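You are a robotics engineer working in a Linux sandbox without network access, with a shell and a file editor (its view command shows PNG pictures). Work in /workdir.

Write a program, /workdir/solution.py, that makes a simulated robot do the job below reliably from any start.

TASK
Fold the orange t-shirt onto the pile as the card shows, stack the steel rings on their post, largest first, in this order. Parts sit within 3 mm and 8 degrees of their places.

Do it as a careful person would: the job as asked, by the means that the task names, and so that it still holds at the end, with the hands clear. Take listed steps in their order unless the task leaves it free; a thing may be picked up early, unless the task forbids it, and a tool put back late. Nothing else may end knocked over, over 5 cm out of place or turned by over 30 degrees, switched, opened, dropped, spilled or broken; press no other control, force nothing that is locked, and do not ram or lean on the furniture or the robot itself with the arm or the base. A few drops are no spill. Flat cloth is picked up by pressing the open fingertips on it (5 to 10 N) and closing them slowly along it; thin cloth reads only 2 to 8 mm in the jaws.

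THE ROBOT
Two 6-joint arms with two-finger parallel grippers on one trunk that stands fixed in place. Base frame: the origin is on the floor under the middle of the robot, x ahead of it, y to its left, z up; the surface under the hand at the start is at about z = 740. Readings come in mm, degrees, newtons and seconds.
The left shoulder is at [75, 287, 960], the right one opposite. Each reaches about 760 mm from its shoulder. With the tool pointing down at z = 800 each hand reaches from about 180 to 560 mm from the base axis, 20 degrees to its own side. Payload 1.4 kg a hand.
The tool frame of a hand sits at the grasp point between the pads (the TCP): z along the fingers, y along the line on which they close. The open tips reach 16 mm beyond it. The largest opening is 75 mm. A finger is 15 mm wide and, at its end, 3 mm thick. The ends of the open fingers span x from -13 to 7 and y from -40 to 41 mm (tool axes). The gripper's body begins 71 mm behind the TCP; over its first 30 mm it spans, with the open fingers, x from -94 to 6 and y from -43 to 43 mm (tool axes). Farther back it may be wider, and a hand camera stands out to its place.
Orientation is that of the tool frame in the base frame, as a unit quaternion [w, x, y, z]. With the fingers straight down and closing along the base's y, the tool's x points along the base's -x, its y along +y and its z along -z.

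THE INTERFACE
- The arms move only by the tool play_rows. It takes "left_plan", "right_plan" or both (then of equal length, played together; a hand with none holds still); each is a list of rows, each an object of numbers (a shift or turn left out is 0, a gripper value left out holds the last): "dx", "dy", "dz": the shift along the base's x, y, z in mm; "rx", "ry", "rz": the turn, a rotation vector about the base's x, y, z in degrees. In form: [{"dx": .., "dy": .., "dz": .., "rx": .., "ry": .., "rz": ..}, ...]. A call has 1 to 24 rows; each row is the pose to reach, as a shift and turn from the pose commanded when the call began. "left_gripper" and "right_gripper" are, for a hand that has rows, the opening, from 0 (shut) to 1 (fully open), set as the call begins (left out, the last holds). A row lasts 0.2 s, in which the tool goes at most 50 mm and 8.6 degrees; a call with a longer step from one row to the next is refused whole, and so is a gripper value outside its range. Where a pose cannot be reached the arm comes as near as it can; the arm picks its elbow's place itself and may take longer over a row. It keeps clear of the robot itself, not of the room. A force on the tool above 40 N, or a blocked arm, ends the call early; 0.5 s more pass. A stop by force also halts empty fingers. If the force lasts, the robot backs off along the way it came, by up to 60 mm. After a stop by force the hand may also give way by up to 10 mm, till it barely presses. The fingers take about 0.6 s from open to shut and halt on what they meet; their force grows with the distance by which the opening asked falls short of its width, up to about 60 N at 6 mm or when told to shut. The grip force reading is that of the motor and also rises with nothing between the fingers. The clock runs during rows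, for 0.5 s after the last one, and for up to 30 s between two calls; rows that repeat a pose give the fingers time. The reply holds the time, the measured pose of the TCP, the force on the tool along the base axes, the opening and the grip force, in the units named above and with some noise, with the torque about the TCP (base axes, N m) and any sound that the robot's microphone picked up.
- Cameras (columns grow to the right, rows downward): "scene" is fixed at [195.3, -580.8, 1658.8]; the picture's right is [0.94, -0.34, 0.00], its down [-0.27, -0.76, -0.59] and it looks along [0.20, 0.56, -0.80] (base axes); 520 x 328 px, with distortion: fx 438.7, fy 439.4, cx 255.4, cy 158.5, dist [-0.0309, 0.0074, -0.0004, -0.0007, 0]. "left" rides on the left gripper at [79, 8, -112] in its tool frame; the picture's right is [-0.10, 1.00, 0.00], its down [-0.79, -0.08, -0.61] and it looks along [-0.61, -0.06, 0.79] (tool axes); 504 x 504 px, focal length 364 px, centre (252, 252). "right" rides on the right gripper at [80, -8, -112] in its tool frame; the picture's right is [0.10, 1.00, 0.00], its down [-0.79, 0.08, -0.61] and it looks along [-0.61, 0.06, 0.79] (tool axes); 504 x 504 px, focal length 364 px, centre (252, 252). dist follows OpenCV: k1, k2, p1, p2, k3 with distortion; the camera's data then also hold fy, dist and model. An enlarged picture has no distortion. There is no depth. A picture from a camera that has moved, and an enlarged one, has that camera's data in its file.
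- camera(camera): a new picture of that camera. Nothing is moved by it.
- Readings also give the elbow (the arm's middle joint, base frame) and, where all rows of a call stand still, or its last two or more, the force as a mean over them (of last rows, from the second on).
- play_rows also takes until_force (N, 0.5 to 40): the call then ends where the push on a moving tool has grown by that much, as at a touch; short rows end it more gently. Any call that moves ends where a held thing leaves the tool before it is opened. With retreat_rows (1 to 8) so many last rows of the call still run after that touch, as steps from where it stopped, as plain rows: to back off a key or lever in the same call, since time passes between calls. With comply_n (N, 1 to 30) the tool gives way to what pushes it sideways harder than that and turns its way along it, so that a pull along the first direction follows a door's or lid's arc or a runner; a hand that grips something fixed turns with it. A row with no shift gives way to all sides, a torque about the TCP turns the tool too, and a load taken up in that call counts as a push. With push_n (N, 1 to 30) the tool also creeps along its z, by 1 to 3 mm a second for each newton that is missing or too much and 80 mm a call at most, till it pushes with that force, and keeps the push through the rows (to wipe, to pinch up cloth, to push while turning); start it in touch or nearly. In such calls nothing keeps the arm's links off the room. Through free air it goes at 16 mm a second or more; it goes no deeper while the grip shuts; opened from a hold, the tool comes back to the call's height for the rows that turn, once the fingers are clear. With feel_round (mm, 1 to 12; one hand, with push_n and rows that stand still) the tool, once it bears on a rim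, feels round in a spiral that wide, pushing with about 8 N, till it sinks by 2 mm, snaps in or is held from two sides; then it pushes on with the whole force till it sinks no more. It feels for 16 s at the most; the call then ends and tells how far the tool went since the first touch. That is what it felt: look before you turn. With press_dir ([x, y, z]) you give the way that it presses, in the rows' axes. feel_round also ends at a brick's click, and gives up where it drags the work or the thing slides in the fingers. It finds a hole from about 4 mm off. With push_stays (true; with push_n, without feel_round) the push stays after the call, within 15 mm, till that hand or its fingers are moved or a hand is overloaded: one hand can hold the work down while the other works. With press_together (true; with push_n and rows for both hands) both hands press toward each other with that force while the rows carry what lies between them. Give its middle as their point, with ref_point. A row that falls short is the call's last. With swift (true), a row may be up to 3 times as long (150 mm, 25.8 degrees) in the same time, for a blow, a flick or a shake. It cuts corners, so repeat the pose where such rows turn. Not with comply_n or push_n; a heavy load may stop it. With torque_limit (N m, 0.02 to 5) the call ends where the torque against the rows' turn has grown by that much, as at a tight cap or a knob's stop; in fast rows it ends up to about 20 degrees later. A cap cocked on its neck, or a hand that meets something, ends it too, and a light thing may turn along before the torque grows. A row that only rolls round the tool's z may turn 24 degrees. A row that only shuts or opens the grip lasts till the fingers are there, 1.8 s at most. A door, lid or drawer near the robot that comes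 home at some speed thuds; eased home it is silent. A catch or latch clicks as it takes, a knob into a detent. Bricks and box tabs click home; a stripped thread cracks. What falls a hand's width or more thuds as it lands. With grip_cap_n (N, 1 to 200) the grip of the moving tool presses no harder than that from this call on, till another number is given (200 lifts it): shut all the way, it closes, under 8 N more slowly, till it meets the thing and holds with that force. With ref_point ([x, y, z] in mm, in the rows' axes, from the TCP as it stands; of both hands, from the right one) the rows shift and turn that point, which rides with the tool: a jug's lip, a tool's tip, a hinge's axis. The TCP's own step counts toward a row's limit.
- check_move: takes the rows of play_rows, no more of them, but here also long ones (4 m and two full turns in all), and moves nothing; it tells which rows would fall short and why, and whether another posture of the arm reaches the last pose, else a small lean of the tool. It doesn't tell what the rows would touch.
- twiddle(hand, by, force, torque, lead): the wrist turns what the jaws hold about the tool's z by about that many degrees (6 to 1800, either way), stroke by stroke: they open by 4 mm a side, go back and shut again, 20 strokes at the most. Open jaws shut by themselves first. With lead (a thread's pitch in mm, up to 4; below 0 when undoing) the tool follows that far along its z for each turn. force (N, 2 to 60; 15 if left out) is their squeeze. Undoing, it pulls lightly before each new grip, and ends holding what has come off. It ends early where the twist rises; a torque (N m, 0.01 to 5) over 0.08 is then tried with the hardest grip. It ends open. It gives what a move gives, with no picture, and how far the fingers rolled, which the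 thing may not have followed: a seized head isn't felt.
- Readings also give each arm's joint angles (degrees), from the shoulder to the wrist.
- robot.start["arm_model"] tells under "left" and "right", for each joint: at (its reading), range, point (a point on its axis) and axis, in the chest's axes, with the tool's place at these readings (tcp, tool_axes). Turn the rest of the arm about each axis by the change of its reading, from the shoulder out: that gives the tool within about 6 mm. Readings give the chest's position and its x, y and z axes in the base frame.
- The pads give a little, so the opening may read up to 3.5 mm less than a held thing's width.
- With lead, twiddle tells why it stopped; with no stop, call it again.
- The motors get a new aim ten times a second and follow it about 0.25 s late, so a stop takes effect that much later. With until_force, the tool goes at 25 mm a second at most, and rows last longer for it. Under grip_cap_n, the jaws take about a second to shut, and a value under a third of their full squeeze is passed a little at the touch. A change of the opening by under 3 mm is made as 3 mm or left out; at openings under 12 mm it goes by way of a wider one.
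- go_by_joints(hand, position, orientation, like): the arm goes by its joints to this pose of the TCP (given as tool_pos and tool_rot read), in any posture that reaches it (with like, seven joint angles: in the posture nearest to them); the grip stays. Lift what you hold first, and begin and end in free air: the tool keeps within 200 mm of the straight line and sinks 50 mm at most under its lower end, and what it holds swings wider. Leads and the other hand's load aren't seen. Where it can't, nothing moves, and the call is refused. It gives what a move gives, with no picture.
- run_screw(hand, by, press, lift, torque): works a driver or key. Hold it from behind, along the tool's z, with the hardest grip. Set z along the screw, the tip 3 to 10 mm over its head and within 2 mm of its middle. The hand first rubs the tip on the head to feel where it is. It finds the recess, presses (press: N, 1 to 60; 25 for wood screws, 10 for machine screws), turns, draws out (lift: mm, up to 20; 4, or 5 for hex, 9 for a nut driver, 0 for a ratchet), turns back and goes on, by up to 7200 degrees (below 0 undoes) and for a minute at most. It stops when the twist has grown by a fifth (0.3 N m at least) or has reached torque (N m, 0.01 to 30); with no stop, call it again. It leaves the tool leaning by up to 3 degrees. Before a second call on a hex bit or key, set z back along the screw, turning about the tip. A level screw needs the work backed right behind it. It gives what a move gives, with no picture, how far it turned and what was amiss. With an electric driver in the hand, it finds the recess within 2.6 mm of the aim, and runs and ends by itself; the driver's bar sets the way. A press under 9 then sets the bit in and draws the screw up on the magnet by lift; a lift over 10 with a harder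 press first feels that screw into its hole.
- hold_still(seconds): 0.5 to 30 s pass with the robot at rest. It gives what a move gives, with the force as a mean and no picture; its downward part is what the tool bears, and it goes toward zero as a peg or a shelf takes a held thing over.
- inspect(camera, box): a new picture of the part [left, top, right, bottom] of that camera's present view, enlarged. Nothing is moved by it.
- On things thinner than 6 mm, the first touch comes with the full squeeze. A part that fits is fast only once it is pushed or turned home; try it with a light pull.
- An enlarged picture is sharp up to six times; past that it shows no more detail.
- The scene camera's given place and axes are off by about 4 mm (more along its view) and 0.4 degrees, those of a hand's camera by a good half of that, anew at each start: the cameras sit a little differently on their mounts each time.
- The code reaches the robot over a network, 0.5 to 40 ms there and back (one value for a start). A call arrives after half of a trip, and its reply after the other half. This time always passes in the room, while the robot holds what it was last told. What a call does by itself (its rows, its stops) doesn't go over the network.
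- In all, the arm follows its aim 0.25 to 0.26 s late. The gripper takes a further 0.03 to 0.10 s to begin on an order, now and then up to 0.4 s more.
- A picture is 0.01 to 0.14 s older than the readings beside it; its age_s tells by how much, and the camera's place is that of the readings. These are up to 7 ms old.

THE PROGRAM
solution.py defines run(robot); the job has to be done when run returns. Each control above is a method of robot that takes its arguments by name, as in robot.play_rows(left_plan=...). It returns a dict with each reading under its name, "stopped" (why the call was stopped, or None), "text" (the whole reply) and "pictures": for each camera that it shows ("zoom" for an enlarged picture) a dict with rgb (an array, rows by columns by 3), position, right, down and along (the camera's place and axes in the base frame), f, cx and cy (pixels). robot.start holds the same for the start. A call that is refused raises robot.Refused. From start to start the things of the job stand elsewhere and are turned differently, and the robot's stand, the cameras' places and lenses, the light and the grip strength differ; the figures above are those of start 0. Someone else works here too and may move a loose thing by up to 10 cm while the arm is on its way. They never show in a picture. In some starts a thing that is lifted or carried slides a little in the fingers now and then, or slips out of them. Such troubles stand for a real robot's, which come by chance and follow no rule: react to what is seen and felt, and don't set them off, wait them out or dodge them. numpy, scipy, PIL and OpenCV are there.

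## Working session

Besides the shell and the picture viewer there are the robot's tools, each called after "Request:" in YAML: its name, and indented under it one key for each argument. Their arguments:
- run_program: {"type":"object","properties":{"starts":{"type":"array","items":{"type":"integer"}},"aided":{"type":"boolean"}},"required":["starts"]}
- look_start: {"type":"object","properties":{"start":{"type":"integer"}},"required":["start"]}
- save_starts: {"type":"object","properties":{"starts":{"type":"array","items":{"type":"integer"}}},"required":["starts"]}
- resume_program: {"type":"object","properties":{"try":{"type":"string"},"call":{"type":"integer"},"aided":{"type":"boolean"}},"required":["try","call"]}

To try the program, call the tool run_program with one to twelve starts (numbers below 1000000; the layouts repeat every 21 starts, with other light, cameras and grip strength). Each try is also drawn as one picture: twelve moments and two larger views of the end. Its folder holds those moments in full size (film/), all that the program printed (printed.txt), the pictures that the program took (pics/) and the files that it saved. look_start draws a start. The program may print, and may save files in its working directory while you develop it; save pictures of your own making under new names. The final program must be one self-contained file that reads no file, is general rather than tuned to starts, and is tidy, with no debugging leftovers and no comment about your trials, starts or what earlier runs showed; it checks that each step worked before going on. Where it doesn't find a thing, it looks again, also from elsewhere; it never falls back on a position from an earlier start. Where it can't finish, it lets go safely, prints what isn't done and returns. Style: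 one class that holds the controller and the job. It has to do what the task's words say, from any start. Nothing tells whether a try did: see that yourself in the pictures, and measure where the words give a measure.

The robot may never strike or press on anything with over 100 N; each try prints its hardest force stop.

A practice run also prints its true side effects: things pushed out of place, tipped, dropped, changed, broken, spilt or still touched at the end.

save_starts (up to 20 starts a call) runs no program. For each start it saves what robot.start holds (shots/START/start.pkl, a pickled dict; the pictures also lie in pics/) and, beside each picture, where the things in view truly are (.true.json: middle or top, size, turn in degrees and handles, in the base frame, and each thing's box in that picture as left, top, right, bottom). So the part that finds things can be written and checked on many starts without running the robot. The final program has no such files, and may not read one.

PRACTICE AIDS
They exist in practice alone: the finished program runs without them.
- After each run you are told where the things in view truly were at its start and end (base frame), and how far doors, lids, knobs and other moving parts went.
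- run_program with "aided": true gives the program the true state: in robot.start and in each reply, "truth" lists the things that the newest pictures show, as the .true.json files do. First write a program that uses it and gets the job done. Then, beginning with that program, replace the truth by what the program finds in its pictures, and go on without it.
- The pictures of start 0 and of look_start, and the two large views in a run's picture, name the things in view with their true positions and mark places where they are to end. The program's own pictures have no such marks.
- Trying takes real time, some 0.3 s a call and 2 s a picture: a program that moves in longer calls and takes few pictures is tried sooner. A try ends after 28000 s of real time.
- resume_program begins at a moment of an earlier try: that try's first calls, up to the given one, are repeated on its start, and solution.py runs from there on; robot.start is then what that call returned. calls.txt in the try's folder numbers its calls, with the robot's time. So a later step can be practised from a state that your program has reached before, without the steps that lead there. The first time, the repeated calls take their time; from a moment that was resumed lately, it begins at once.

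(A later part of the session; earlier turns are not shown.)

View /workdir/pics/m.png

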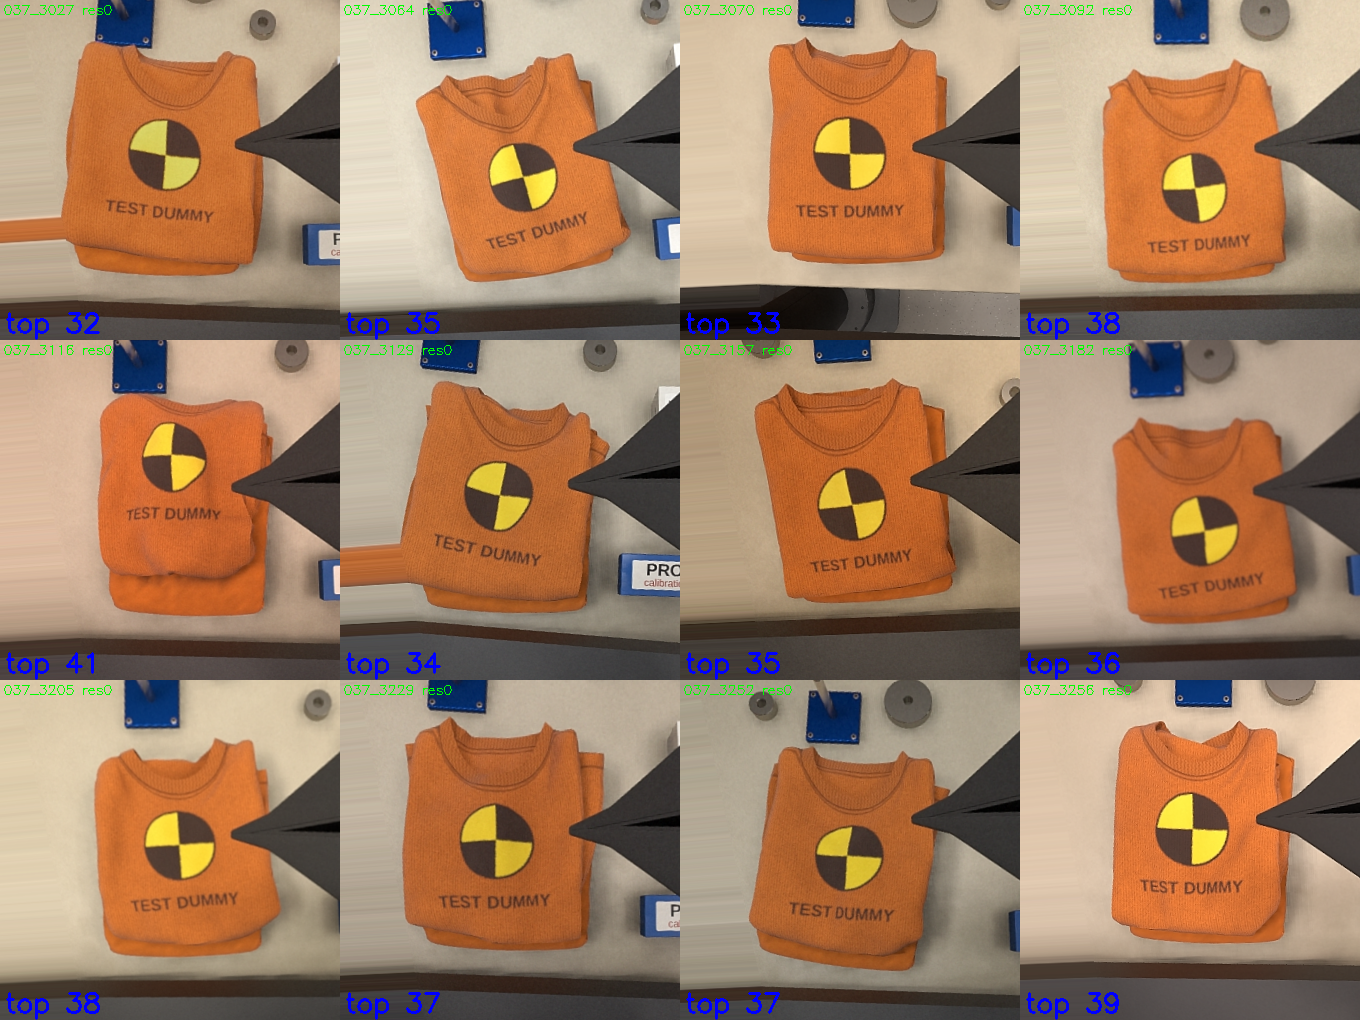

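```bash
cd /workdir && wc -l src/*.py && cat src/00_head.py src/10_motion.py
```

```text
   97 src/00_head.py
  270 src/10_motion.py
  104 src/20_sight.py
  119 src/30_cloth_sight.py
  396 src/35_fold.py
  384 src/40_rings.py
 1370 total
"""Folds the t-shirt onto the pile, then stacks the rings on their post."""
import cv2
import numpy as np
from scipy.optimize import least_squares
from scipy.spatial.transform import Rotation

HANDS = ('left', 'right')
SIDE = {'left': 1, 'right': -1}
JOINTS = [0, 1, 3, 4, 5, 6]
ROW = ('dx', 'dy', 'dz', 'rx', 'ry', 'rz')
TABLE = 740.0
OPEN = 75.0
TIP = np.array([-3.0, 0.0, 16.0])
TCP = FREE = np.zeros(3)
UP = np.array([0.0, 0.0, 1.0])
STIFFNESS = np.array([1400, 1400, 1400, 170, 170, 170])
SLIDING = 0.4
EVEN = (1.0, 1.0, 2.0)
LEVEL = (2.5, 0.6, 2.0)

HALF_SHIRT = np.array([[0, 0], [0, 166.5], [265, 166.5], [249, 205], [343, 257], [411, 144],
                       [438, 68], [450, 54], [440, 36], [435, 18], [434, 0]])
SHIRT = np.vstack([HALF_SHIRT, (HALF_SHIRT * [1, -1])[-2:0:-1]])
LENGTH, CUFF, SLANT = 450.0, np.array([296.0, 231.0]), 29.0
STRIP = np.array([440.0, 180.0])
BOX = np.array([[-0.5, -0.5], [-0.5, 0.5], [0.5, 0.5], [0.5, -0.5]])
PILE, PILE_TOP, PRINT_BACK = np.array([220.0, 180.0]), TABLE + 42, 12.0

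RINGS = (58.0, 49.0, 40.0, 31.0)
HOLE, THICK = 12.0, 12.0
PLATE, PLATE_TOP, POST = 63.6, TABLE + 8, 64.3
TALL, CARRY = TABLE + 80, TABLE + 120
LEANS = (0, 14, 22, 30, 38, 46, 52)
CLOSE_UP = (85, 0, 420, 335)
VIEWPOINTS = [(400, -80), (400, -260)], [(430, -170), (370, 0), (380, -330)]


def vec(*values):
    return np.array(values, float)


def unit(v):
    return np.asarray(v, float) / np.linalg.norm(v)


def turn(degrees):
    """Rotation matrix of a rotation vector given in degrees."""
    return cv2.Rodrigues(np.radians(np.asarray(degrees, float)))[0]


def turn_of(matrix):
    return np.degrees(Rotation.from_matrix(matrix).as_rotvec())


def attitude(yaw, tilt=0.0, pitch=0.0):
    """Tool pointing down, pitched about its closing line, tilted along it, then yawed."""
    return turn([0, 0, yaw]) @ turn([tilt, 0, 0]) @ turn([0, -pitch, 0]) @ np.diag([-1.0, 1, -1])


def heading(v):
    return np.degrees(np.arctan2(v[1], v[0]))


def flat(v):
    return vec(v[0], v[1], 0)


def apart(a, b):
    """Distance as seen from above."""
    return np.linalg.norm(a[..., :2] - b[..., :2], axis=-1)


class Job:
    def __init__(self, robot):
        self.robot = robot
        self.state = dict(robot.start)
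        chest = vec(*robot.start['chest position'])
        self.arms = {}
        for hand in HANDS:
            m = robot.start['arm_model'][hand]
            self.arms[hand] = dict(
                at=np.array(m['at'])[JOINTS], range=np.array(m['range'], float)[JOINTS],
                points=np.array(m['point'])[JOINTS] + chest,
                axes=np.array([unit(m['axis'][i]) for i in JOINTS]), tcp=m['tcp'] + chest,
                rot=Rotation.from_matrix(np.array(m['tool_axes']).T).as_matrix())
        self.sent = {hand: self.joints(hand) for hand in HANDS}
        self.goal = {hand: self.joints(hand) for hand in HANDS}
        self.lag = {hand: vec(0.38, 1.1, 0.55, 1.0, 0.85, 0.85) for hand in HANDS}
        self.load = {hand: FREE for hand in HANDS}
        self.drag = {hand: 0.0 for hand in HANDS}
        self.loose, self.missed, self.adrift, self.taken_at = [], [], set(), {}
        self.bend, self.drift = 52, FREE
        self.cast = {}
        for camera, picture in robot.start['pictures'].items():
            red, _, blue = cv2.split(np.asarray(picture['rgb'], np.float32))
            self.cast[camera] = np.median(((red - blue) / (red + 10))[blue >= np.percentile(blue, 80)])
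        self.skew = self.shirt = self.pile = self.perch = self.plate = self.post = None

    # ------------------------------------------------------------------- arms

    def call(self, name, **arguments):
        reply = getattr(self.robot, name)(**arguments)
        self.state.update(reply)
        return reply

    def joints(self, hand):
        """The joint readings, made to agree with the steadier reading of the tool's place."""
        q = np.array(self.state[hand + '_joint angles'], float)[JOINTS]
        tcp, _, points, axes = self.chain(hand, q)
        jac = np.radians(np.cross(axes, tcp - points).T)
        return q + np.linalg.solve(jac.T @ jac + np.eye(6), jac.T @ (self.state[hand + '_tool_pos'] - tcp))

    def opening(self, hand):
        return self.state[hand + '_opening']

    def chain(self, hand, q):
        """TCP, tool axes, and a point on and the direction of every joint axis."""
        arm = self.arms[hand]
        rot, shift, points, axes = np.eye(3), np.zeros(3), [], []
        for point, axis, angle in zip(arm['points'], arm['axes'], q - arm['at']):
            points.append(rot @ point + shift)
            axes.append(rot @ axis)
            step = turn(axis * angle)
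            shift = shift + rot @ (point - step @ point)
            rot = rot @ step
        return rot @ arm['tcp'] + shift, rot @ arm['rot'], np.array(points), np.array(axes)

    def pose(self, hand, q=None, point=TIP):
        tcp, rot = self.chain(hand, self.joints(hand) if q is None else q)[:2]
        return tcp + rot @ point, rot

    def aim(self, hand, point=TIP):
        return self.pose(hand, self.goal[hand], point)

    def bearing(self, hand, place):
        return heading(place - self.arms[hand]['points'][0])

    def solve(self, hand, place, rot, q, point=TIP, give=EVEN):
        """Joints that put a point of the tool at a place, as nearly in the attitude as they can.

        give weighs a miss about the tool's x, y and z."""
        low, high = (self.arms[hand]['range'] + [3, -3]).T
        low[2], low[4], high[4] = self.bend, 18, 162
        q = np.clip(q, low, high)
        weight = 12 * np.array(give)[:, None] * rot.T
        for _ in range(60):
            tcp, now, points, axes = self.chain(hand, q)
            at = tcp + now @ point
            miss = np.r_[place - at, weight @ cv2.Rodrigues(rot @ now.T)[0].ravel()]
            jac = np.vstack([np.cross(axes, at - points).T, weight @ axes.T])
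            free = np.ones(6, bool)
            for _ in range(3):
                j = jac * free
                step = np.degrees(np.linalg.solve(j.T @ j + 4 * np.eye(6), j.T @ miss))
                stuck = ((q <= low) & (step < 0)) | ((q >= high) & (step > 0))
                if not stuck.any():
                    break
                free &= ~stuck
            size = np.abs(step).max()
            q = np.clip(q + step * min(1, 12 / max(size, 1e-9)), low, high)
            if size < 0.01:
                break
        return q

    def reach(self, hand, place, rot, point=TIP, give=EVEN):
        """Joints for a pose, sought from the arm's plain posture."""
        bearing = self.bearing(hand, place)
        roll = (heading(rot[:, 1]) - 90 - bearing + 180) % 360 - 180
        seed = vec(-SIDE[hand] * bearing, 30, 85, 60, 90, SIDE[hand] * np.clip(roll, -110, 110))
        return self.solve(hand, place, rot, seed, point, give)

    def can_reach(self, hand, place, rot, bend=36):
        """Whether the hand gets to a pose with its elbow still bent by this much."""
        q = self.reach(hand, place, rot)
        at, now = self.pose(hand, q)
        return q[2] > bend and max(np.linalg.norm(at - place), np.linalg.norm(turn_of(now @ rot.T))) < 1

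    @staticmethod
    def friction(q):
        """How far each joint's command must lead for it to move down, and up."""
        lift = max(q[1], -10)
        return (-vec(0.35, 0.65 + 0.024 * lift, 1.0, 1.05, 0.85, 0.9),
                vec(0.35, 0.9 + 0.008 * lift, 0.75, 1.05, 0.85, 0.9))

    def sag(self, hand, q, force):
        """How far each soft joint's command must lead for the fingertips to push with a force."""
        tcp, rot, points, axes = self.chain(hand, q)
        return np.cross(axes, tcp + rot @ TIP - points) @ force / STIFFNESS

    def shift(self, hand, start, end):
        """The row that takes the tool from one set of joints to another."""
        (a, ra), (b, rb) = self.chain(hand, start)[:2], self.chain(hand, end)[:2]
        return np.r_[b - a, turn_of(rb @ ra.T)]

    def split(self, start, end):
        """Joint commands from one to another, for each hand, in steps that a row can take."""
        moves = [self.shift(hand, start[hand], end[hand]) for hand in end]
        if all(np.linalg.norm(m[:3]) < 49 and np.linalg.norm(m[3:]) < 8.4 for m in moves):
            return [end]
        middle = {hand: (start[hand] + end[hand]) / 2 for hand in end}
        return self.split(start, middle) + self.split(middle, end)

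    def send(self, rows, width=None):
        """Plays joint commands, a list for each hand. False if the call was stopped."""
        steps = [self.sent]
        for step in zip(*rows.values()):
            steps += self.split(steps[-1], dict(zip(rows, step)))
        grips = {} if width is None else {
            hand + '_gripper': float(np.clip(width / OPEN, 0, 1)) for hand in rows}
        for first in range(1, len(steps), 24):
            part = steps[first:first + 24]
            plans = {hand + '_plan': [dict(zip(ROW, map(float, self.shift(hand, self.sent[hand], step[hand]))))
                                      for step in part] for hand in rows}
            reply = self.call('play_rows', **plans, **grips)
            self.sent = dict(self.sent, **part[-1])
            if reply['stopped'] or 'hand out of reach' in reply['text']:
                for hand in rows:
                    q = self.goal[hand] = self.joints(hand)
                    self.load[hand] = FREE
                    self.adrift.add(hand)
                    self.sent[hand] = q if reply['stopped'] else q + np.clip(self.sent[hand] - q, *self.friction(q))
                return False
        return True

    def drive(self, goals, width=None, hold=0, force=FREE):
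        """Moves through joint goals, leading each joint by its friction and by its share of a force.

        After a stop the robot's own aim is not known; it is told from where the hand next comes to rest."""
        rows = {}
        for hand, way in goals.items():
            q = self.joints(hand)
            lead, rows[hand] = self.sent[hand] - q - self.sag(hand, q, self.load[hand]), []
            low, high = (self.arms[hand]['range'] + [0.3, -0.3]).T
            push = force - self.drag[hand] * (force[2] < 0) * UP
            for goal in way:
                lead = np.clip(lead + 8 * (goal - q), *self.friction(goal))
                rows[hand].append(np.clip(goal + lead + self.sag(hand, goal, push), low, high))
                q = goal
            rows[hand] += rows[hand][-1:] * hold
            self.goal[hand], self.load[hand] = way[-1], push
        done = self.send(rows, width)
        for hand in self.adrift & set(goals) if done and hold and not force.any() else ():
            self.adrift.remove(hand)
            if np.linalg.norm(self.miss(hand)) > 4:
                self.sent[hand] = self.sent[hand] - self.goal[hand] + self.joints(hand)
        return done

    def follow(self, paths, width=None, hold=0, point=TIP, give=EVEN, force=FREE):
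        """Takes a point of each tool through its list of poses, one to a row."""
        goals = {}
        for hand, poses in paths.items():
            q, goals[hand] = self.goal[hand], []
            for place, rot in poses:
                q = self.solve(hand, place, rot, q, point, give)
                goals[hand].append(q)
        return self.drive(goals, width, hold, force)

    def move(self, targets, width=None, pace=40, point=TIP, **options):
        """Straight to a pose for each hand; an attitude of None keeps the present one."""
        ends = {}
        for hand, (place, rot) in targets.items():
            start, now = self.aim(hand, point)
            ends[hand] = start, now, place - start, turn_of((now if rot is None else rot) @ now.T)
        n = int(np.ceil(max(max(np.linalg.norm(way) / pace, np.linalg.norm(swing) / 7.5, 1)
                            for _, _, way, swing in ends.values())))
        paths = {hand: [(start + way * k / n, turn(swing * k / n) @ now) for k in range(1, n + 1)]
                 for hand, (start, now, way, swing) in ends.items()}
        return self.follow(paths, width, point=point, **options)

    def move_by(self, hands, way, width=None, **options):
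        return self.move({hand: (self.aim(hand)[0] + way, None) for hand in hands}, width, **options)

    def travel(self, targets, width=None, hold=0, point=TIP, give=EVEN):
        """Goes through free air by the joints, never sinking below the lower end of the way."""
        ends = {hand: (self.goal[hand], self.reach(hand, place, rot, point, give))
                for hand, (place, rot) in targets.items()}
        n = int(np.ceil(max(max(np.linalg.norm(self.shift(hand, a, b)[:3]) / 40,
                                np.abs(b - a).max() / 7, 1) for hand, (a, b) in ends.items())))
        goals = {hand: [] for hand in ends}
        for hand, (start, end) in ends.items():
            low, high = self.pose(hand, start)[0][2], self.pose(hand, end)[0][2]
            for k in range(1, n):
                q = start + (end - start) * k / n
                at, now = self.pose(hand, q)
                at[2] = low + (high - low) * k / n
                goals[hand].append(self.solve(hand, at, now, q))
            goals[hand].append(end)
        self.drive(goals, width, hold)
        astray = [hand for hand, (_, end) in ends.items()
                  if np.linalg.norm(self.shift(hand, self.joints(hand), end)[:3]) > 12]
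        for hand in astray:
            self.sent[hand] = self.sent[hand] - self.goal[hand] + self.joints(hand)
        return not astray or self.drive({hand: [ends[hand][1]] for hand in astray}, width, hold)

    def alight(self, hands):
        """Backs off and comes down to the goal again.

        Each joint then arrives from the same side every time, and stops short by a known lag."""
        rows, sides = {}, {}
        for hand in hands:
            goal, (place, rot) = self.goal[hand], self.aim(hand)
            up = self.solve(hand, place + 28 * UP, rot, goal) - goal
            sides[hand] = np.where(up < -0.01, -1, 1)
            back = sides[hand] * np.maximum(np.abs(up), (2, 6.3, 5, 5, 4.2, 4.2))
            rows[hand] = [goal - sides[hand] * self.lag[hand] + back * k / 3 for k in (3, 3, 2, 1, 0, 0)]
        done = self.send(rows)
        for hand in hands:
            seen = sides[hand] * (self.joints(hand) - self.sent[hand])
            self.lag[hand] += 0.7 * np.clip(seen - self.lag[hand], -0.8, 0.8) * done
        return done

    def miss(self, hand):
        """How far the fingertips are from their goal."""
        return self.pose(hand)[0] - self.aim(hand)[0]

    def settle(self, hands, within=2.0, tries=2):
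        """Corrects, in free air, what the soft joints have left of the last move."""
        for _ in range(tries):
            off = [hand for hand in hands if np.linalg.norm(self.miss(hand)) > within]
            if not off or not self.alight(off):
                break

    def nudge(self, hand, way, pace=5):
        """Goes on from where the tool has got to, with the joints' lag left as it is."""
        q, (place, rot) = self.joints(hand), self.pose(hand)
        n = int(np.ceil(np.linalg.norm(way) / pace + 1e-6))
        goals = [self.solve(hand, place + way * min(k / n, 1), rot, q) for k in range(1, n + 2)]
        self.goal[hand] = goals[-1]
        return self.send({hand: [self.sent[hand] + goal - q for goal in goals]})

    def grip(self, hands, width, rows=1):
        return self.send({hand: [self.sent[hand]] * rows for hand in hands}, width)

    def rise(self, hand, height=CARRY):
        """Goes straight up to a height, if it is lower."""
        if self.aim(hand)[0][2] < height - 5:
            self.move({hand: (flat(self.aim(hand)[0]) + height * UP, None)}, pace=25)

    def park(self, hand):
        place = vec(270, 330 * SIDE[hand], 960)
        if np.linalg.norm(self.aim(hand)[0] - place) > 20:
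            self.travel({hand: (place, attitude(0))})

    def at_level(self, hand, place):
        """A place, raised or lowered to where the fingertips are."""
        return flat(place) + self.pose(hand)[0][2] * UP

    def touch_down(self, targets, force, give=EVEN):
        """Lowers the fingertips onto a surface about here, till they bear on it with about this force."""
        self.follow({hand: [(place + height * UP, rot) for height in (20, 12, 6)]
                     for hand, (place, rot) in targets.items()}, give=give)
        targets = dict(targets)
        for _ in range(8):
            done = self.follow({hand: [(self.at_level(hand, place) - depth * UP, rot) for depth in (1, 3)]
                                for hand, (place, rot) in targets.items()}, hold=1, give=give, force=-force * UP)
            if not done:
                break
            for hand, (place, _) in list(targets.items()):
                felt, yields = self.state[hand + '_force'][2], (apart(place, self.arms[hand]['points'][0]) / 283) ** 2
                halted = 3 - self.miss(hand)[2] < 0.45 * (3 + force * yields)
                if halted and felt < force / 2 and self.drag[hand] < 6:
                    self.drag[hand] += 2
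                elif halted or felt > force + 7:
                    del targets[hand]
            if not targets:
                break
        return done
```

```bash
cd /workdir && cat src/35_fold.py
```

```text
    # ---------------------------------------------------------- folding

    def overview(self, y):
        """A picture of the table's left side from high up, with the left hand's camera."""
        self.travel({'left': (vec(375, y, 1045), turn([0, -10, 0]) @ attitude(90, 0, -27))}, 0, hold=1, point=TCP)
        self.settle(['left'], 4, 1)
        return self.corrected(self.look('left'), *self.skew)

    def scene(self):
        rows, columns = self.robot.start['pictures']['scene']['rgb'].shape[:2]
        return self.look('scene', (0, 0, columns, rows))

    def find_shirt(self):
        """Finds the spread shirt, and from its known shape how the left camera truly sits."""
        self.travel({hand: (vec(200, 520 * SIDE[hand], 1000), attitude(50 * SIDE[hand])) for hand in HANDS}, 0)
        scene = self.scene()
        rough, score = self.locate(scene, SHIRT, TABLE + 3)
        for y in (rough[1] / 2 + 125 if score > 0.3 else 250, 200, 300):
            self.skew = np.zeros((2, 3))
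            view = self.overview(y)
            pose, score = self.locate(view, SHIRT, TABLE + 3)
            if score < 0.4:
                continue
            views = [view, scene] if apart(pose, rough) < 60 else [view]
            self.shirt, self.skew = self.fit_outline(views, SHIRT, TABLE + 3, [pose, rough])
            left, right = self.cuff(1), self.cuff(-1)
            if left is not None and right is not None and abs(apart(left, right) - 2 * CUFF[1]) < 30:
                pose = self.ahead(vec(*(left + right)[:2] / 2, heading(left - right) - 90), -CUFF[0])
                self.shirt, self.skew = self.fit_outline([view], SHIRT, TABLE + 3, [self.shirt], known=pose)
                return right
            self.rise('left')
        raise RuntimeError('the spread shirt was not found')

    def over(self, place):
        """A picture of the pile from high up, with the right hand's camera."""
        self.park('left')
        self.travel({'right': (flat(place) + (-10, -85, 1010), turn([0, -10, 0]) @ attitude(-90, 0, -33))},
                    0, hold=1, point=TCP)
        return self.look('right')

    def find_pile(self):
        """Finds the pile by its print, and notes the place from which it is seen well."""
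        for y in (-175, -265, -85, -175):
            self.perch = self.print_in(self.over(vec(290, y)), PILE_TOP)
            seen = None if self.perch is None else self.print_in(self.over(self.perch), PILE_TOP)
            if seen is not None:
                self.pile = self.ahead(seen, PRINT_BACK)
                return self.park('right')
        raise RuntimeError('the pile was not found')

    def over_cuff(self, side, share=0.0):
        """The left hand's attitude across a cuff, as it has turned with a share of the fold."""
        return attitude(self.shirt[2] + side * SLANT * (1 - 2 * share))

    def cuff(self, side):
        """Takes the left hand over a cuff, and gives the middle of its edge as seen from there."""
        (origin, axes), rot, spot = self.frame(self.shirt), self.over_cuff(side), CUFF * (1, side)
        place = origin + axes[:, :2] @ spot + side * -17 * rot[:, 1]
        if apart(self.aim('left')[0], place) > 40:
            self.rise('left', TABLE + 85)
            self.travel({'left': (place + 85 * UP, rot)}, 30, give=LEVEL)
        self.move({'left': (place + 26 * UP, rot)}, 30, pace=20, hold=1, give=LEVEL)
        self.settle(['left'], 4, 1)
        return self.fit_part(self.look('left'), SHIRT, self.shirt, spot)

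    def follow_shirt(self):
        view = self.overview(self.shirt[1] / 2 + 125)
        self.shirt = self.fit_outline([view], SHIRT, TABLE + 3, [self.shirt], 30)[0]
        return view

    def measure(self, pose, size, height, aside):
        """Pose and size of the folded shirt that lies about here, and its rim."""
        view = self.overview(pose[1] + aside)
        points = self.ground(view, self.rim(view), TABLE + height)
        points = points[(points[:, 1] > self.pile[1] + 135) & (points[:, 0] < 715) & (points[:, 0] > 140)]
        if len(points) < 200:
            raise RuntimeError('the shirt was lost from sight')
        return *self.fit_box(points, pose[2], size), points

    def pinch(self, hands, width, slide, force, steps):
        """Shuts the jaws, which bear on the cloth, in steps while the hands slide on by so much."""
        starts = {hand: self.aim(hand) for hand in hands}
        for share in np.linspace(0, 1, steps + 1)[1:]:
            self.follow({hand: [(self.at_level(hand, place + slide * share) + (slide[2] / steps - 1) * UP, rot)]
                         for hand, (place, rot) in starts.items()}, width * (1 - share), int(share),
                        give=LEVEL, force=force * (SLIDING * unit(flat(slide)) - UP))
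        if max(self.opening(hand) for hand in hands) > 14:
            self.grip(hands, 0, 2)
        self.taken_at.update({hand: self.pose(hand) for hand in hands})
        return [hand for hand in hands if self.opening(hand) > 1.4]

    def fold_side(self, side, cuff):
        """Pinches a cuff and lays it on the shirt's middle, so that the whole side folds in with it."""
        hand, width, (origin, axes) = 'left', 30, self.frame(self.shirt)
        along, out, level = axes[:, 0], side * axes[:, 1], 29 + 3 * side
        beyond = side * self.over_cuff(side)[:, 1]
        self.touch_down({hand: (cuff - beyond * (2 + width / 2) + 2 * UP, self.over_cuff(side))}, 5, LEVEL)
        if not self.pinch([hand], width, -beyond * width / 2, 5, 2):
            self.let_go([hand], FREE, width)
            return False
        start = cuff - beyond * (2 + width)
        ahead, aside = CUFF - (2 + width) * vec(beyond @ along, beyond @ out)
        end, path = origin + (ahead + 8) * along + (STRIP[1] + 15 - aside) * out, []
        for share in np.linspace(0, 1, 16)[1:]:
            rise, way = np.sin(np.pi * share), (1 - np.cos(np.pi * share)) / 2
            path.append((start + (end - start) * way - 20 * rise ** 2 * along
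                         + (2 + (level - 2) * way + 47 * rise) * UP, self.over_cuff(side, share)))
        self.follow({hand: path}, give=LEVEL)
        held = self.opening(hand) > 0.8
        self.let_go([hand], -50 * side * self.over_cuff(side, 1)[:, 1] + 6 * UP, 26)
        return held

    def let_go(self, hands, sweep, width):
        """Opens the jaws, smooths down what they held with a sweep of the fingertips, and lifts them."""
        self.grip(hands, width)
        ways = [sweep * share for share in np.linspace(0, 1, int(np.linalg.norm(sweep) / 14) + 2)[1:]]
        ways += [sweep + height * UP for height in (6, 22, 45, 75)]
        self.follow({hand: [(self.aim(hand)[0] + way, self.aim(hand)[1]) for way in ways] for hand in hands},
                    give=(1.2, 1.2, 2))

    def shove(self, hand, yaw, start, end, spin=0.0, force=8):
        """Slides and spins the cloth under a hand's open fingertips."""
        self.travel({hand: (start + 90 * UP, attitude(yaw))}, OPEN, give=LEVEL)
        self.move({hand: (start + 45 * UP, attitude(yaw))}, pace=25, give=LEVEL)
        self.touch_down({hand: (start + 5 * UP, attitude(yaw))}, force, LEVEL)
        count = int(max(abs(spin) / 8, apart(start, end) / 14)) + 1
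        path = [(self.at_level(hand, start + (end - start) * share) - UP, attitude(yaw + spin * share))
                for share in np.linspace(0, 1, count + 1)[1:]]
        drag = SLIDING * flat(end - start) / max(apart(start, end), abs(spin) * 0.65, 1)
        self.follow({hand: path}, hold=1, give=LEVEL, force=force * (drag - UP))
        self.move({hand: (flat(self.pose(hand)[0]) + (start[2] + 90) * UP, None)}, pace=30, give=LEVEL)

    def slide(self, start, end, spin=0.0, force=8):
        """Shoves the shirt on the table with the left hand."""
        yaw = (self.bearing('left', start) + self.bearing('left', end) - spin) / 2
        self.shove('left', yaw if abs(spin) > 45 else max(yaw - 70, -90 - spin / 2), start, end, spin, force)

    def pair(self, pose, ahead, height, spread, tilt=0.0, pitch=29.0):
        """Poses for both hands side by side, their jaws closing along a frame's x."""
        origin, axes = self.frame(pose)
        return {hand: (origin + axes @ place, axes @ turn([0, lean, 0]) @ attitude(-90 * SIDE[hand], 0, back))
                for hand, *place, lean, back in zip(HANDS, *np.broadcast_arrays(ahead, spread, height, tilt, pitch))}

    def carry(self, pairs, **options):
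        """Takes both hands through their poses; after a stop they go on beyond the nearest one."""
        for _ in range(3):
            if self.follow({hand: [pair[hand] for pair in pairs] for hand in HANDS}, give=LEVEL, **options):
                break
            nearest = np.argmin([np.linalg.norm(pair['left'][0] - self.pose('left')[0]) for pair in pairs])
            pairs = pairs[min(nearest + 2, len(pairs) - 1):]

    def check_hold(self):
        if min(self.opening(hand) for hand in HANDS) < 0.8:
            raise RuntimeError('the shirt has slipped out of the fingers')

    def corner(self, hand, edge, half, inset, level, facing=1):
        """Where this hand should hold the end of a cloth that lies about at a frame: along and across it."""
        view, (origin, axes), flip = self.look(hand), self.frame(edge), vec(facing, SIDE[hand])
        along, across = np.arange(-55, 125), np.arange(half + 55, half - 80, -1)
        points = np.dstack(np.meshgrid(along * flip[0], across * flip[1], level + 4, indexing='ij'))
        pixels = self.project(view, origin + points @ axes.T)
        cloth = (self.sample(self.cloth(view), pixels) > 0.5) & self.in_sight(dict(view, on_hand=False), pixels)
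        if not 0.1 < cloth.mean() < 0.9:
            return vec(0, half - inset) * flip
        cloth[-1], cloth[:, -1] = True, True
        ends, sides = along[cloth.argmax(0)], across[cloth.argmax(1)]
        end = np.clip(np.percentile(ends[:-1], 20), -55, 55)
        side = max(np.median(sides[abs(along - end - 48) < 18]) - inset, across[-12])
        return vec(min(np.median(ends[abs(across - side) < 10]), end + 25), side) * flip

    def take_edge(self, edge, half, inset, width, tilt, inside, force, slide, hands=HANDS):
        """Takes an end of the cloth near its corners; the outer finger of each hand, tilted down, gathers it.

        Gives for each hand where it holds the cloth, along and across, and at what level it has met the table."""
        spots, held = {hand: vec(0, SIDE[hand] * (half - inset), 4) for hand in HANDS}, {}
        cos, sin = np.cos(np.radians(tilt)), np.sin(np.radians(tilt))

        def poses(height):
            ends, sides, levels = np.transpose(list(spots.values()))
            both = self.pair(edge, ends + inside + width / 2 * cos, levels + height + width / 2 * sin, sides, -tilt)
            return {hand: both[hand] for hand in hands}

        for hand, target in poses(91).items():
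            self.travel({hand: target}, width, give=LEVEL)
        for _ in range(3):
            self.move(poses(34), width, pace=20, hold=1, give=LEVEL)
            self.settle(hands, 4, 1)
            for hand in hands:
                spots[hand][:2] = self.corner(hand, edge, half, inset, spots[hand][2])
            for last in (False, True):
                done, astray = self.touch_down(poses(0), force, LEVEL), 0
                for hand in hands if done else ():
                    tip = self.pose(hand)[0]
                    spots[hand][2] = np.clip(tip[2] - TABLE - width / 2 * sin - 2, -6, 16)
                    if not last:
                        spots[hand][1] = self.corner(hand, edge, half, inset, spots[hand][2])[1]
                        astray = max(astray, abs(spots[hand][1] - self.local(edge, tip)[1]))
                if last or done and astray < 8:
                    break
                self.move(poses(36), pace=12, hold=1, give=LEVEL)
            way = self.frame(edge)[1] @ vec(cos, 0, -0.6 * sin) * slide * width
            for hand in self.pinch(hands, width, way, force, int(width / 16)):
                held[hand] = vec(*self.local(edge, self.pose(hand)[0]), spots[hand][2])
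            hands, width = [hand for hand in hands if hand not in held], min(width + 6, OPEN)
            if not hands:
                return held
            self.grip(hands, width)
            self.move_by(hands, 30 * UP, pace=15, hold=1, give=LEVEL)
        raise RuntimeError('the shirt could not be pinched')

    def fold_hem(self, hem, half):
        """Lifts the hem, which draws the collar within reach, and lays it on the shoulders."""
        held, lift, start = self.take_edge(hem, half, 25, 38, 3, -2, 4, 0.28), 280, 46
        ends, sides, levels = np.transpose([held[hand] for hand in HANDS])
        spread = sides + (2, -2)
        self.carry([self.pair(hem, ends + (start - ends) * share, levels + 3 + lift * share, spread, -25 * share)
                    for share in np.linspace(0, 1, 11)[1:]])
        shoulders, leaf = LENGTH - 196, 154
        end, lean = shoulders - self.o['short'] + vec(7, -7), -10
        spine = end - leaf
        path = [self.pair(hem, start + (spine - start) * share, levels + lift + (leaf - lift) * share, spread, -25)
                for share in (0.25, 0.5, 0.75, 1)]
        path += [self.pair(hem, spine + leaf * np.sin(angle), levels + 22 + (leaf - 22) * np.cos(angle) ** 1.5,
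                           spread, -25 + (lean + 25) * angle / 1.3) for angle in np.linspace(0, 0.9, 8)[1:]]
        self.carry(path + [self.pair(hem, end - 30, levels + 62, spread, lean)], hold=1)
        self.check_hold()
        ends, sides = np.transpose([self.corner(hand, self.ahead(hem, shoulders), half, 25, level, -1)
                                    for hand, level in zip(HANDS, levels)])
        spread = sides.mean() + vec(0.5, -0.5) * np.clip(np.ptp(sides), np.ptp(spread) - 2, np.ptp(spread) + 6)
        ends = end + ends.mean() + np.clip(ends - ends.mean(), -4, 4)
        self.carry([self.pair(hem, ends - back, levels + height, spread, lean)
                    for back, height in ((20, 54), (10, 44), (3, 35), (0, 27))])
        self.let_go(HANDS, 44 * self.frame(hem)[1][:, 0] + 16 * UP, 26)

    def pitches(self):
        """How far the hands lean apart over the pile: the farther right it lies, the more the left one does."""
        return vec(*(np.interp(self.pile[1], (-230, -130), span) for span in ((42, 30), (19, 29))))

    def over_pile(self, ahead, height, spread, tilt=0.0):
        """Poses for both hands at a height over the pile."""
        return self.pair(self.pile, ahead, PILE_TOP - TABLE + height, spread, tilt, self.pitches())

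    def near_pile(self, yaw):
        """The pile's pose as the right hand's camera shows it from straight above, with the fingertips close by."""
        rot = attitude(self.pile[2] + yaw, 0, -24)
        place = flat(self.ahead(self.pile, -PRINT_BACK)) + PILE_TOP * UP - 22 * unit(flat(rot[:, 0]))
        self.travel({'right': (place + 80 * UP, rot)}, OPEN)
        self.move({'right': (place + 24 * UP, rot)}, pace=20, hold=1)
        seen = self.print_in(dict(self.look('right'), on_hand=False), PILE_TOP)
        self.rise('right', PILE_TOP + 90)
        return None if seen is None else self.ahead(seen, PRINT_BACK)

    def sight_pile(self):
        """Finds the pile from close by, from two sides."""
        for _ in range(2):
            seen = [self.near_pile(yaw) for yaw in (0, 90)]
            if all(pose is not None for pose in seen):
                self.pile = vec(*np.mean(seen, 0)[:2], np.mean(seen + [self.pile], 0)[2])
                return
            self.find_pile()

    def left_behind(self, hand, edge):
        """Whether cloth still lies on the table where this hand has lifted an end of it."""
        view, (origin, axes) = self.look(hand), self.frame(edge)
        under = np.dstack(np.meshgrid(np.arange(-26, -3, 2), SIDE[hand] * np.arange(-16, 18, 2), 5))
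        points = origin + (under + (*self.local(edge, self.pose(hand)[0]), 0)) @ axes.T
        return self.sample(self.cloth(view), self.project(view, points)).mean() > 0.25

    def take_collar(self, collar, half, bite, inside):
        """Lifts the shoulders with the hem pinched to them. A hand that has only one of them bites again."""
        held, hands, inside = {}, HANDS, vec(inside, inside)
        for tried in range(3):
            held.update(self.take_edge(collar, half, 32, bite, 12 + 3 * tried, inside, 6, 0.5, hands))
            ends, sides, levels = np.transpose([held[hand] for hand in HANDS])
            self.carry([self.pair(collar, ends + 7 * k, levels + 6 + 22 * k, sides + (2, -2), -10) for k in (1, 2, 3)],
                       hold=1)
            hem_alone = np.array([self.left_behind(hand, collar) for hand in HANDS])
            thin = np.array([self.opening(hand) < (5.4, 5, 1)[tried] for hand in HANDS])
            hands = [hand for hand, again in zip(HANDS, hem_alone | thin) if again]
            if not hands:
                return ends + 21, sides + (2, -2)
            inside += np.where(hem_alone, -inside / 2, 16 * thin)
            self.carry([self.pair(collar, ends + 8 * hem_alone + 4 * k, levels + 14 + 18 * k, sides, -10)
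                        for k in (2, 1, 0)])
            self.let_go(hands, FREE, 30)
        raise RuntimeError('the folded shirt could not be picked up')

    def turn_over(self, collar, length, half):
        """Hangs the packet from its shoulders and draws it over the pile's near edge, which brings its front up."""
        bite, gap = self.o['bite'], 2 * length - 405
        inside = np.clip(gap + 33 - bite, 12, 34)
        ends, spread = self.take_collar(collar, half, bite, inside)
        hang, start, near, end, low = 248 + gap / 2 - bite - inside, 112, -132, self.o['end'], 26
        self.carry([self.pair(collar, ends + (start - ends) * share, 76 + (hang - 14) * share, spread, -10 - 10 * share)
                    for share in np.linspace(0, 1, 11)[1:]])
        spread = spread - spread.mean() + np.interp(self.pile[1], (-210, -175), (0, -6))
        here, there = self.ahead(collar, start), self.ahead(self.pile, near)
        self.carry([self.pair(here + (there - here) * share, 0, hang + 62, spread, -20 + 14 * share,
                              29 + (self.pitches() - 29) * share)
                    for share in (1 - np.cos(np.linspace(0, np.pi, 19)[1:])) / 2], hold=3)
        self.check_hold()
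        top = hang - 24
        path = [self.over_pile(near, top + 44 * rest, spread, 3 - 9 * rest) for rest in (0.7, 0.4, 0.15, 0)]
        path += [self.over_pile(end + (near - end) * rest ** 1.4, low + (top - low) * rest ** 1.15, spread, 28 - 25 * rest)
                 for rest in np.linspace(1, 0, 19)[1:]]
        self.carry(path)
        self.grip(HANDS, 36)
        self.carry([self.over_pile(end + self.o['sweep'] * share, low - 8 * min(2 * share, 1), spread, 28 - 14 * min(1.6 * share, 1))
                    for share in np.linspace(0, 1, 9)[1:]])
        self.let_go(HANDS, FREE, 36)

    def over_packet(self, ahead, height):
        """The right hand's pose at a height over the pile, with its open fingers side by side and trailing."""
        origin, axes = self.frame(self.pile)
        return origin + axes @ (ahead, 0, PILE_TOP - TABLE + height), attitude(self.pile[2], 0, -15)

    def pat(self, ahead):
        """Presses the packet flat at one place. Gives how high the fingertips were over the pile."""
        self.travel({'right': self.over_packet(ahead, 65)}, OPEN, give=LEVEL)
        self.touch_down({'right': self.over_packet(ahead, 20)}, 5, LEVEL)
        level = self.pose('right')[0][2] - PILE_TOP
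        self.move({'right': self.over_packet(ahead, 65)}, pace=30, give=LEVEL)
        return level

    def stroke(self, level):
        """Strokes the collar down and out."""
        heights = (-15, 15, 60, 115, 130), (32, 20, 11, 7, 13)
        path = [self.over_packet(ahead, level + np.interp(ahead, *heights)) for ahead in range(-15, 131, 12)]
        self.follow({'right': path + [self.over_packet(130, 65)]}, give=LEVEL)

    def smooth(self):
        self.park('left')
        self.stroke(np.clip(self.pat(-25), 0, 14))
        self.pat(65)
        self.pat(-88)

    def lies_on_pile(self):
        """Whether a print shows on top, about where the pile's own was and the same way round."""
        for aside in (0, 50):
            seen = self.print_in(self.over(self.pile + (-PRINT_BACK, aside, 0)), PILE_TOP + 20)
            if seen is not None and apart(seen, self.pile) < 70 and abs(seen[2] - self.pile[2]) < 30:
                return True
        return False

    def fold_sides(self):
        cuff = self.find_shirt()
        for side in (-1, 1):
            for _ in range(4):
                if cuff is not None and self.fold_side(side, cuff):
                    break
                cuff = self.cuff(side)
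            else:
                raise RuntimeError('a sleeve could not be folded in')
            if side < 0:
                self.follow_shirt()
            cuff = None

    def fold_up(self):
        """Slides the strip to where both hands reach its hem, and folds it. Gives the packet's pose."""
        strip, size, _ = self.measure(self.ahead(self.shirt, LENGTH / 2), STRIP, 5, 5)
        if size[1] > STRIP[1] + 90:
            raise RuntimeError('the sides have not stayed folded in')
        hem = self.ahead(strip, -size[0] / 2)
        way = vec(235 - hem[0], max(-75, min(140 - hem[1], 0)), 0)
        press = self.frame(self.ahead(hem, 228))[0]
        self.slide(press, press + way)
        strip, size, _ = self.measure(strip + way, STRIP, 5, 5)
        self.fold_hem(self.ahead(strip, -size[0] / 2), size[1] / 2)
        self.park('right')
        packet, size, _ = self.measure(strip, PILE, 10, 35)
        if size[0] > PILE[0] + 90:
            raise RuntimeError('the hem has not stayed folded up')
        return packet

    def swing_round(self, packet):
        """Spins the packet on the table till its collar faces the robot. Gives that end, its length and half width."""
        place, spin = vec(405, 200, TABLE), -194 - packet[2]
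        for _ in range(3):
            self.slide(self.frame(packet)[0], place, spin, 10)
            packet, size, rim = self.measure(flat(place), PILE, 10, 35)
            spin = -1.15 * packet[2]
            if abs(packet[2]) < 12 and abs(packet[0] - 395) < 35:
                break
        ends = np.percentile(self.local(packet, rim)[:, 0], (2, 95)) + (6, 0)
        return self.ahead(packet, ends[0]), ends[1] - ends[0], size[1] / 2

    def fold_shirt(self):
        self.find_pile()
        self.fold_sides()
        packet = self.swing_round(self.fold_up())
        self.sight_pile()
        self.turn_over(*packet)
        self.smooth()
        if not self.lies_on_pile():
            raise RuntimeError('the shirt does not lie print up on the pile')
```

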